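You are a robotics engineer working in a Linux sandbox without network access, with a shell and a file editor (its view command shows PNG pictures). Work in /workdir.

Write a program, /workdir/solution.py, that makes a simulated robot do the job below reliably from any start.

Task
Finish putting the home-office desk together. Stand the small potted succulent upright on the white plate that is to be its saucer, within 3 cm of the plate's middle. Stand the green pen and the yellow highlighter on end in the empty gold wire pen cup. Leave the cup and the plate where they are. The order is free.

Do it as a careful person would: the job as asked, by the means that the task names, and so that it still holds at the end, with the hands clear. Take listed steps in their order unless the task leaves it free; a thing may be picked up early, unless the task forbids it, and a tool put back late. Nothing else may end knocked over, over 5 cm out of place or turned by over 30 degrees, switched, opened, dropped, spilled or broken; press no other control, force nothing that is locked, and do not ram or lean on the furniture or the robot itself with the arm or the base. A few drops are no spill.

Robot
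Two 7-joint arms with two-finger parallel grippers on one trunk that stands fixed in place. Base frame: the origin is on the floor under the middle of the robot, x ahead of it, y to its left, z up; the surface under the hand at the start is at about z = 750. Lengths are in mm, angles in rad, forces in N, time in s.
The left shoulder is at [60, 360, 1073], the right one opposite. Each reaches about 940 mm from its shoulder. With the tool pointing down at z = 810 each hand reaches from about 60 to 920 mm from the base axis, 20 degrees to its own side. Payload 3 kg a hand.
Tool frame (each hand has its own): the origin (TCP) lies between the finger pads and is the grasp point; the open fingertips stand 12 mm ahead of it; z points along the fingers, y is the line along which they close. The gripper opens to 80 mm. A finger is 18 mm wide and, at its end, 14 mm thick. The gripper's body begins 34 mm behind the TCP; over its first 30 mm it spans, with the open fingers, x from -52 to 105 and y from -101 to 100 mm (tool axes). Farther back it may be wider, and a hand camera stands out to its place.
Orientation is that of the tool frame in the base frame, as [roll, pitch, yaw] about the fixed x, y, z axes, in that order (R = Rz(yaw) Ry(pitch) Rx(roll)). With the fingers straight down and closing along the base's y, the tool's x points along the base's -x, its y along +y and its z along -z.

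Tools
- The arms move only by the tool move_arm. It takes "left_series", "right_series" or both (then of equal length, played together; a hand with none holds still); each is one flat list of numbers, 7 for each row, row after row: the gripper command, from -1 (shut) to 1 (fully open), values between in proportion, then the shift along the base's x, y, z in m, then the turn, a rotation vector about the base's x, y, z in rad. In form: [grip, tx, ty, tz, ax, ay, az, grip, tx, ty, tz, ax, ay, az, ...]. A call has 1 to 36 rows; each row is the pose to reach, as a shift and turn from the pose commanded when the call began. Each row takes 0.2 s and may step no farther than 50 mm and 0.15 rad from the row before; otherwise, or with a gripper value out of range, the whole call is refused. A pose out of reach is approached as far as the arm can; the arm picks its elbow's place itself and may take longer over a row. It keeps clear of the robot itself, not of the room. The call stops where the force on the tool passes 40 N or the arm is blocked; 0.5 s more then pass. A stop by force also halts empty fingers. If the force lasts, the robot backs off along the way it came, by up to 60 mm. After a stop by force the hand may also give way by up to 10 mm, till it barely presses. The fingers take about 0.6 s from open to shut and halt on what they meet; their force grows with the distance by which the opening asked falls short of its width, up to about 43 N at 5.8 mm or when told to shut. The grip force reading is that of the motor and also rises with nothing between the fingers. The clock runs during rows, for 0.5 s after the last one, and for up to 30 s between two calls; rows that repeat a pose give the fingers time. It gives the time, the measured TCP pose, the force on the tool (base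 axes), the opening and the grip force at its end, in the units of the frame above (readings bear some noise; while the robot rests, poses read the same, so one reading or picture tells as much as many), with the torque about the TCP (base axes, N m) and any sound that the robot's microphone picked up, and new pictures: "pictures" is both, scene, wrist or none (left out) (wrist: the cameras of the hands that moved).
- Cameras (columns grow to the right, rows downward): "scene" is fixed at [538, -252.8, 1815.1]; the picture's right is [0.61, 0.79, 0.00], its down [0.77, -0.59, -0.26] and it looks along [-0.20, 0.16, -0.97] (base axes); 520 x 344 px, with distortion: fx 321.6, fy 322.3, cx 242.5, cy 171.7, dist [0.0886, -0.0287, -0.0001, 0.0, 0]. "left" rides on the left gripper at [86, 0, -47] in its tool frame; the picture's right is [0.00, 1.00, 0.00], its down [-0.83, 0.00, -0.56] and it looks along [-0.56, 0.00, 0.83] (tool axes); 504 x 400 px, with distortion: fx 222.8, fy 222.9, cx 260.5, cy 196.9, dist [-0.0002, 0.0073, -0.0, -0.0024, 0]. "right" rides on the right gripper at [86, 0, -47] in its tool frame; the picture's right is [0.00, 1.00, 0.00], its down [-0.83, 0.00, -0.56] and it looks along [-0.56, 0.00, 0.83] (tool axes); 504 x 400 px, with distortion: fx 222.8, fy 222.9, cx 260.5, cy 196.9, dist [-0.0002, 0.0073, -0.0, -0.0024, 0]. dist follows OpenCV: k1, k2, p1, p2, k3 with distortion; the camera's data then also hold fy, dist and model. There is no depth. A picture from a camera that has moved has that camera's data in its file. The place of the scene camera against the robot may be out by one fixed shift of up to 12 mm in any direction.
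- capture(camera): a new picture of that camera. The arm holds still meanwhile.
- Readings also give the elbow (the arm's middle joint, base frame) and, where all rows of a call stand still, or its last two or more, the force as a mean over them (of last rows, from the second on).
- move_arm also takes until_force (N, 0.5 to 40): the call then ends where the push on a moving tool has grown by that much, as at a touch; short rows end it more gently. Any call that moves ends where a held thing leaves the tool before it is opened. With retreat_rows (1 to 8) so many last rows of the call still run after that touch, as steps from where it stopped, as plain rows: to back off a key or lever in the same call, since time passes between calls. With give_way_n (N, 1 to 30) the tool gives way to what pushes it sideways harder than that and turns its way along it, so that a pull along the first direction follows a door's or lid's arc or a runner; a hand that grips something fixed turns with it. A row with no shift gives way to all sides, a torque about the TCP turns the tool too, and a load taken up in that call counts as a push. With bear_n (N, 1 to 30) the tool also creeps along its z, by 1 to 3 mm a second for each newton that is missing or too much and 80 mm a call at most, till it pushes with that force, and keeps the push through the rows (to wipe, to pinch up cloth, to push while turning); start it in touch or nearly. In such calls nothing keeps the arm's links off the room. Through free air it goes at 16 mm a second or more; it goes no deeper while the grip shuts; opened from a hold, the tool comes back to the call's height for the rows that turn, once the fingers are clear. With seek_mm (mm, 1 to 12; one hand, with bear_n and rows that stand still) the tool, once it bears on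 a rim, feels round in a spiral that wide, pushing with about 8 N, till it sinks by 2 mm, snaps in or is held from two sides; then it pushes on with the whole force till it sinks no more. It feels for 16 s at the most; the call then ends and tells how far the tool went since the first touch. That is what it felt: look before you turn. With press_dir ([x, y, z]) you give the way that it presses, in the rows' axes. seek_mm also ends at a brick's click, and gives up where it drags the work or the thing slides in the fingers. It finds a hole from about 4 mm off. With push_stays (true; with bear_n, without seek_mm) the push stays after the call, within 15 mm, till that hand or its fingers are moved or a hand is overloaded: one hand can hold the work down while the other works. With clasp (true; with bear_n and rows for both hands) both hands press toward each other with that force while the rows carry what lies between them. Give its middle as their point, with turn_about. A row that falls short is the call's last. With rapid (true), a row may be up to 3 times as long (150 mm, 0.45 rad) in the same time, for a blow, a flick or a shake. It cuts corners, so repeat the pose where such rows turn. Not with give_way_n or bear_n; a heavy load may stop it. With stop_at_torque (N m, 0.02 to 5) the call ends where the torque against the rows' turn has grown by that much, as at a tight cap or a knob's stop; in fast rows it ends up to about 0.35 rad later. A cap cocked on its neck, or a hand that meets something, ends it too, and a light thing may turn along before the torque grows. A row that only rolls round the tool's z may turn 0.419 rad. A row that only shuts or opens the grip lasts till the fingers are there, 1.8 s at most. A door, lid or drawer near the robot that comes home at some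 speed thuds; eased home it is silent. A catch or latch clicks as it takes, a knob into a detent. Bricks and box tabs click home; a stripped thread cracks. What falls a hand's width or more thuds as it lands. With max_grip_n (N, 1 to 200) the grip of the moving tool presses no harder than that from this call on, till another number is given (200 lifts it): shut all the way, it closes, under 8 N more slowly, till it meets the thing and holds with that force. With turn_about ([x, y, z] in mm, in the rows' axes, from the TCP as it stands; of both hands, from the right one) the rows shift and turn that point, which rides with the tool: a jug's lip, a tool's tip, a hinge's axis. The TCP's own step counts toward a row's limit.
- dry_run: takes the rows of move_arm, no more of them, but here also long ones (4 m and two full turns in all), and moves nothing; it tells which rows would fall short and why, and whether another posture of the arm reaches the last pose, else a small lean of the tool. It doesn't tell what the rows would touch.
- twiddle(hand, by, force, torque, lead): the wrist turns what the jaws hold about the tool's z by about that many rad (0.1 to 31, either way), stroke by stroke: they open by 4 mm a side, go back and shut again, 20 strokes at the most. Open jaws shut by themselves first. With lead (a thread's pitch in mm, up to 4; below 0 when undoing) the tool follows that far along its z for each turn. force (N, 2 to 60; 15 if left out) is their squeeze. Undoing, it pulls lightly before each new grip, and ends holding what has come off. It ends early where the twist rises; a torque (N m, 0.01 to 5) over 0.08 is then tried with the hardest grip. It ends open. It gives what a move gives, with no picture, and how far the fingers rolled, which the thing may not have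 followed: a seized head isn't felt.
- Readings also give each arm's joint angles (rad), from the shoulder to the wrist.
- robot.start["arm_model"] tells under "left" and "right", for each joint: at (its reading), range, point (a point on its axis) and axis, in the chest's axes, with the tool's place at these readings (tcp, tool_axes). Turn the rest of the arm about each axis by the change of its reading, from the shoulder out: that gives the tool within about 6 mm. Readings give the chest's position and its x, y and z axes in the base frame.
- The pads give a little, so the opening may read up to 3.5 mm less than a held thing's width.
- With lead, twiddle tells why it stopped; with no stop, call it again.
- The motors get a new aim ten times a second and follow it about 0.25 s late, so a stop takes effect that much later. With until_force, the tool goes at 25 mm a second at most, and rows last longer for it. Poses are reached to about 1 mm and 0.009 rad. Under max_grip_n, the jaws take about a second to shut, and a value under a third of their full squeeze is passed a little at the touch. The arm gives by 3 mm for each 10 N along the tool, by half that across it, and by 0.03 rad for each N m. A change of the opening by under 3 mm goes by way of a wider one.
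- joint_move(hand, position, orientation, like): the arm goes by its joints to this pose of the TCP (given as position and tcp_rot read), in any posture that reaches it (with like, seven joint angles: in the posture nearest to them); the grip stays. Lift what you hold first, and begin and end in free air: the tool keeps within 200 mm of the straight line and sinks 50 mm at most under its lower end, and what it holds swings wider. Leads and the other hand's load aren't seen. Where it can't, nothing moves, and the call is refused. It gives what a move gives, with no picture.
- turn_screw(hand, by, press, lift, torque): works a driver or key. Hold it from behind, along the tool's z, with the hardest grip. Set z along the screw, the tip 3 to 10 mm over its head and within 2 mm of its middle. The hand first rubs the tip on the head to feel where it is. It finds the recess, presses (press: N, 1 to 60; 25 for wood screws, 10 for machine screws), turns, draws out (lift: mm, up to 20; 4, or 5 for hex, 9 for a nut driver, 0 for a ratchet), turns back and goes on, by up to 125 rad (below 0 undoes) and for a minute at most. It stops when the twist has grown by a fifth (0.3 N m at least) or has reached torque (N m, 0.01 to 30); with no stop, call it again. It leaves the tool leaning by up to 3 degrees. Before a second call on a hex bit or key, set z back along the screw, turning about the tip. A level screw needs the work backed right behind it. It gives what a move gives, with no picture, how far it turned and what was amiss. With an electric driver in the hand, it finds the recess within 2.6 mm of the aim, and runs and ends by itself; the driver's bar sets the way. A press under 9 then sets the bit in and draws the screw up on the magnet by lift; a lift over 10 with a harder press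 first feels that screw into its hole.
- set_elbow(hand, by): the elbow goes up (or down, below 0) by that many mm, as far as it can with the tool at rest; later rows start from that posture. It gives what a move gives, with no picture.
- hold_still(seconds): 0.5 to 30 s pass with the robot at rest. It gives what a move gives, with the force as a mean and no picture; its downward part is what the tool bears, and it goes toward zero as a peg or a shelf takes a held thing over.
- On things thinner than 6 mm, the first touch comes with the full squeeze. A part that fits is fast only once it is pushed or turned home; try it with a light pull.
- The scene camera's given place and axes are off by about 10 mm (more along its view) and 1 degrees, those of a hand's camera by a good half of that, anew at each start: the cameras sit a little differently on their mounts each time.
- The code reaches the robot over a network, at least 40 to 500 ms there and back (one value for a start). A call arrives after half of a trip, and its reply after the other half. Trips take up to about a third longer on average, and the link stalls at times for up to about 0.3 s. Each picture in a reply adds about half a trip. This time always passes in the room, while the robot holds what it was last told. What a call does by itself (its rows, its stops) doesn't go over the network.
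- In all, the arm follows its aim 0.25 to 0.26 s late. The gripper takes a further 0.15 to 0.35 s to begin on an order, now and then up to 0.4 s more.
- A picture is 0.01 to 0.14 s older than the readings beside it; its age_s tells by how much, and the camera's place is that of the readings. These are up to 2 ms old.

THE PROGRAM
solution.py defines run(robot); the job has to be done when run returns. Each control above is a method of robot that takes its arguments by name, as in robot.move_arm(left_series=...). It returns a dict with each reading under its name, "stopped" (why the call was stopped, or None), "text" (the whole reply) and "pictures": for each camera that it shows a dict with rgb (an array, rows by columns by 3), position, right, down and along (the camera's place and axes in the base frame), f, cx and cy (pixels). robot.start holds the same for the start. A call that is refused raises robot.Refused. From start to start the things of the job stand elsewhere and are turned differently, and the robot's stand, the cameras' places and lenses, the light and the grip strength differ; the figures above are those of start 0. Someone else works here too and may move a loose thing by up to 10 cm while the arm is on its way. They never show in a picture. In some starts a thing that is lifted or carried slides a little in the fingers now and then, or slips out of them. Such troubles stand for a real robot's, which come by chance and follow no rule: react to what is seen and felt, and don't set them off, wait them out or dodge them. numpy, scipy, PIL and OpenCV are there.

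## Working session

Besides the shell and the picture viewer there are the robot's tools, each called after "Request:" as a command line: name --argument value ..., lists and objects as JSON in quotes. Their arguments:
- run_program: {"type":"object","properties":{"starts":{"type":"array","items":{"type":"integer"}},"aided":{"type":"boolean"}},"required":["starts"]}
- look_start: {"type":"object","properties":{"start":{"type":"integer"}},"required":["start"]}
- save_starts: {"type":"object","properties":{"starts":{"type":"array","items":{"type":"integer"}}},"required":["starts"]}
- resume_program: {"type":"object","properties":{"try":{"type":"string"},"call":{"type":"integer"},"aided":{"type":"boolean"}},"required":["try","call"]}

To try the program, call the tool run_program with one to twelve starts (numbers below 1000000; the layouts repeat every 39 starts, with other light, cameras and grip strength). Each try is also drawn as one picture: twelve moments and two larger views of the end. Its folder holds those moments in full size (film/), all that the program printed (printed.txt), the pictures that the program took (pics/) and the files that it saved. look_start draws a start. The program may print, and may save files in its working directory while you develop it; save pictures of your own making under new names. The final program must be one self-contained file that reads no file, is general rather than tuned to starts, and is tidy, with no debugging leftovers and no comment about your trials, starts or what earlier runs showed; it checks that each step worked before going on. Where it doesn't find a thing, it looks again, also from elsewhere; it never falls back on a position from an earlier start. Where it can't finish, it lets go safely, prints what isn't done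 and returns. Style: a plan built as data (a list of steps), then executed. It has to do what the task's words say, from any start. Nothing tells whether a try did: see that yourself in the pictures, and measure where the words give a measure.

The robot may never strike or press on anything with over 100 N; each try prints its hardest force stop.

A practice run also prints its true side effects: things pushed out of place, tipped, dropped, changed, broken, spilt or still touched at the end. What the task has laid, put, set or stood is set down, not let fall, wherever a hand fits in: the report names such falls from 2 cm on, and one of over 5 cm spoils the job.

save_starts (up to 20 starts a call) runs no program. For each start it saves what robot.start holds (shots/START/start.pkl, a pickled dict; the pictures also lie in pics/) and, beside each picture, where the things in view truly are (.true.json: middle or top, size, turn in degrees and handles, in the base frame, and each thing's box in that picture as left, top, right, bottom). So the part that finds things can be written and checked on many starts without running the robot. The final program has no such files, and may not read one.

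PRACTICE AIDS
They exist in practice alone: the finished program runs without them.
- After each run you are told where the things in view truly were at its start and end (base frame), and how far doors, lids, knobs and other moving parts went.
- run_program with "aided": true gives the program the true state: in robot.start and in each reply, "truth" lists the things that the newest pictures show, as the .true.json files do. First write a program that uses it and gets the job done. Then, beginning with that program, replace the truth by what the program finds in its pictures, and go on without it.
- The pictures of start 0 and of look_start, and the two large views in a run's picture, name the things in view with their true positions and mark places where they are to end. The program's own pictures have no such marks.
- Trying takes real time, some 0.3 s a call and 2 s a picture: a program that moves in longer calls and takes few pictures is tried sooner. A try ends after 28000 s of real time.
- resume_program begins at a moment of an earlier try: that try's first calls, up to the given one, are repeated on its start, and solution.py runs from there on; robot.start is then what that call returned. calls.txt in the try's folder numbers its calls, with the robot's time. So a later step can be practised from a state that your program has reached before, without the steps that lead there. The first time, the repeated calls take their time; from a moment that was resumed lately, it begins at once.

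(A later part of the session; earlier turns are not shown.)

View /tmp/ends.png

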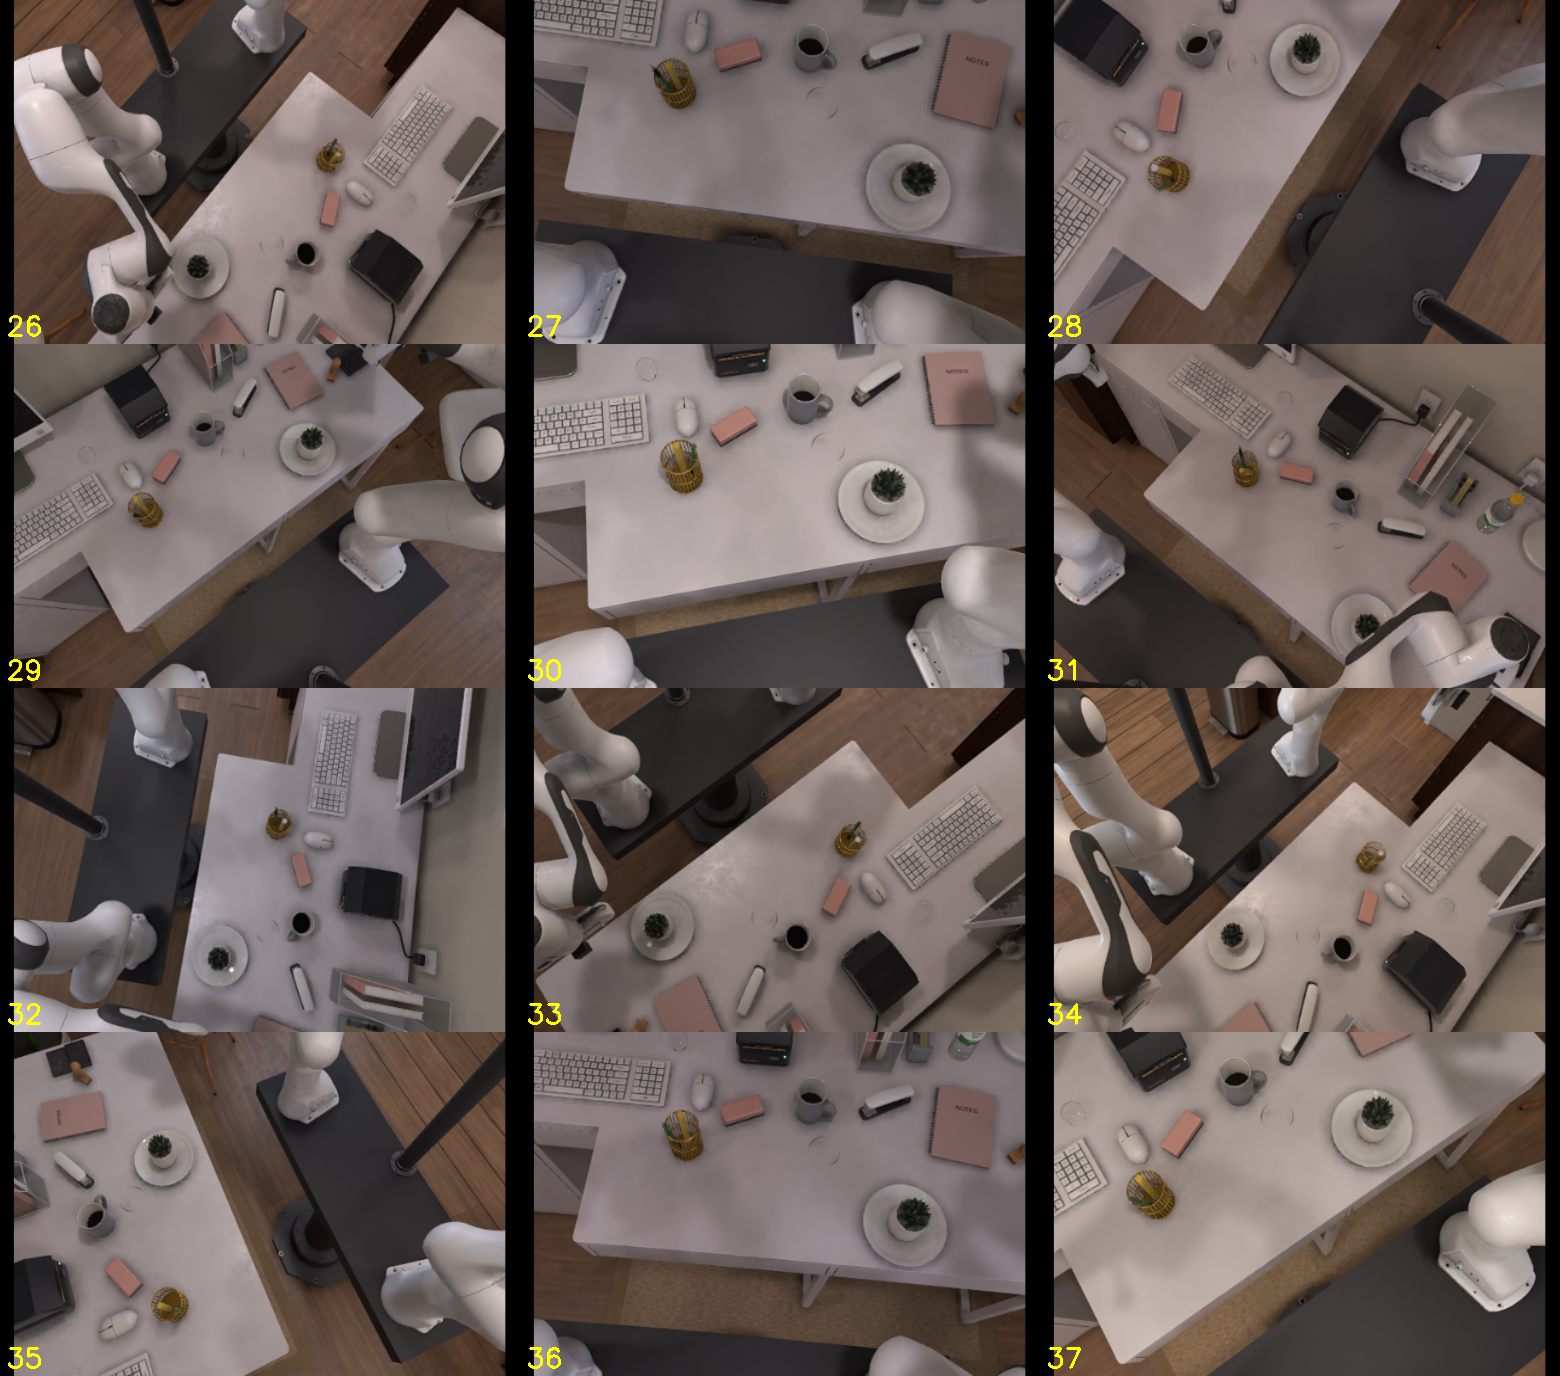

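Request:
run_program --starts '[38]'

```text
start 38: the program ran to its end; ended at 334 s after 107 calls; force stops 0; side effects: none; picture: runs/028_start38/film.png
truly, at the start (base frame, mm): potted succulent middle [344.0, 35.0, 810.0], turned 71.0 degrees; side plate middle [401.0, -509.0, 760.0], turned 46.0 degrees; pen middle [364.0, -84.0, 755.0], turned 152.0 degrees; pen cup top [550.0, 110.0, 753.0], turned -90.0 degrees; highlighter middle [517.0, 268.0, 758.0], turned 136.0 degrees; pen cup middle [550.0, 110.0, 801.0], turned -90.0 degrees; mug middle [670.0, -220.0, 797.0], turned -120.0 degrees; mouse middle [710.0, 90.0, 766.0], turned -90.0 degrees; number pad clear key middle [674.0, 241.0, 761.0], slid to -0.0 (shut 0.0, open 2.0); number pad plus key middle [695.0, 212.0, 761.0], slid to -0.0 (shut 0.0, open 2.0); number pad dot key middle [695.0, 231.0, 761.0], slid to -0.0 (shut 0.0, open 2.0); number pad dash key middle [715.0, 212.0, 761.0], slid to -0.0 (shut 0.0, open 2.0); left mouse button middle [740.0, 103.0, 767.0], slid to -0.0 (shut 0.0, open 1.0); number pad zero key middle [695.0, 260.0, 761.0], slid to -0.0 (shut 0.0, open 2.0); number pad three key middle [715.0, 231.0, 761.0], slid to -0.0 (shut 0.0, open 2.0); right mouse button middle [740.0, 76.0, 767.0], slid to -0.0 (shut 0.0, open 1.0)
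truly, at the end (base frame, mm): potted succulent middle [403.0, -508.0, 816.0], turned 71.0 degrees; side plate middle [401.0, -509.0, 760.0], turned 46.0 degrees; pen middle [537.0, 125.0, 821.0], turned -61.0 degrees; pen cup top [550.0, 110.0, 753.0], turned -90.0 degrees; highlighter middle [567.0, 109.0, 815.0], turned -85.0 degrees; rubber stamp middle [600.0, -750.0, 789.0], turned -55.0 degrees; notebook middle [670.0, -610.0, 756.0], turned -99.0 degrees; ctrl key middle [674.0, 548.0, 761.0], slid to -0.0 (shut 0.0, open 2.0); alt key middle [674.0, 523.0, 761.0], slid to -0.0 (shut 0.0, open 2.0); right desk drawer middle [450.0, -605.0, 654.0], slid to 0.0 (shut 0.0, open 320.0); shift key middle [695.0, 538.0, 761.0], slid to -0.0 (shut 0.0, open 2.0); space key middle [674.0, 457.0, 761.0], slid to -0.0 (shut 0.0, open 2.0); z key middle [695.0, 506.0, 761.0], slid to -0.0 (shut 0.0, open 2.0); x key middle [695.0, 487.0, 761.0], slid to -0.0 (shut 0.0, open 2.0)
truly, parts that move: number pad clear key slides from 0 (shut) to 2 (open) mm: -0 at the start, -0 to -0 on the way, -0 at the end; number pad plus key slides from 0 (shut) to 2 (open) mm: -0 at the start, -0 to -0 on the way, -0 at the end; number pad dot key slides from 0 (shut) to 2 (open) mm: -0 at the start, -0 to -0 on the way, -0 at the end; number pad dash key slides from 0 (shut) to 2 (open) mm: -0 at the start, -0 to -0 on the way, -0 at the end; left mouse button slides from 0 (shut) to 1 (open) mm: -0 at the start, -0 to -0 on the way, -0 at the end; number pad zero key slides from 0 (shut) to 2 (open) mm: -0 at the start, -0 to -0 on the way, -0 at the end; number pad three key slides from 0 (shut) to 2 (open) mm: -0 at the start, -0 to -0 on the way, -0 at the end; right mouse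 button slides from 0 (shut) to 1 (open) mm: -0 at the start, -0 to -0 on the way, -0 at the end
done: stand the succulent on the plate
done: stand the highlighter in the cup
done: stand the pen in the cup
```

```bash
cd /workdir && F="runs/026_*/printed.txt runs/027_*/printed.txt runs/028_*/printed.txt"; echo tries $(ls $F | wc -l); echo left-the-tool $(cat $F | grep -c "left the tool"); echo not-in-fingers $(cat $F | grep -c "not in the fingers"); echo tries-with-either $(grep -l "left the tool\|not in the fingers" $F | wc -l); echo not-done $(cat $F | grep -c "^not done"); for d in runs/02[678]_*; do cmp -s $d/solution.py solution.py || echo differs $d; done; md5sum solution.py
```

```text
tries 21
left-the-tool 14
not-in-fingers 4
tries-with-either 11
not-done 0
d1c8bfc3a56b3d078b41b043b68ee78d  solution.py
```

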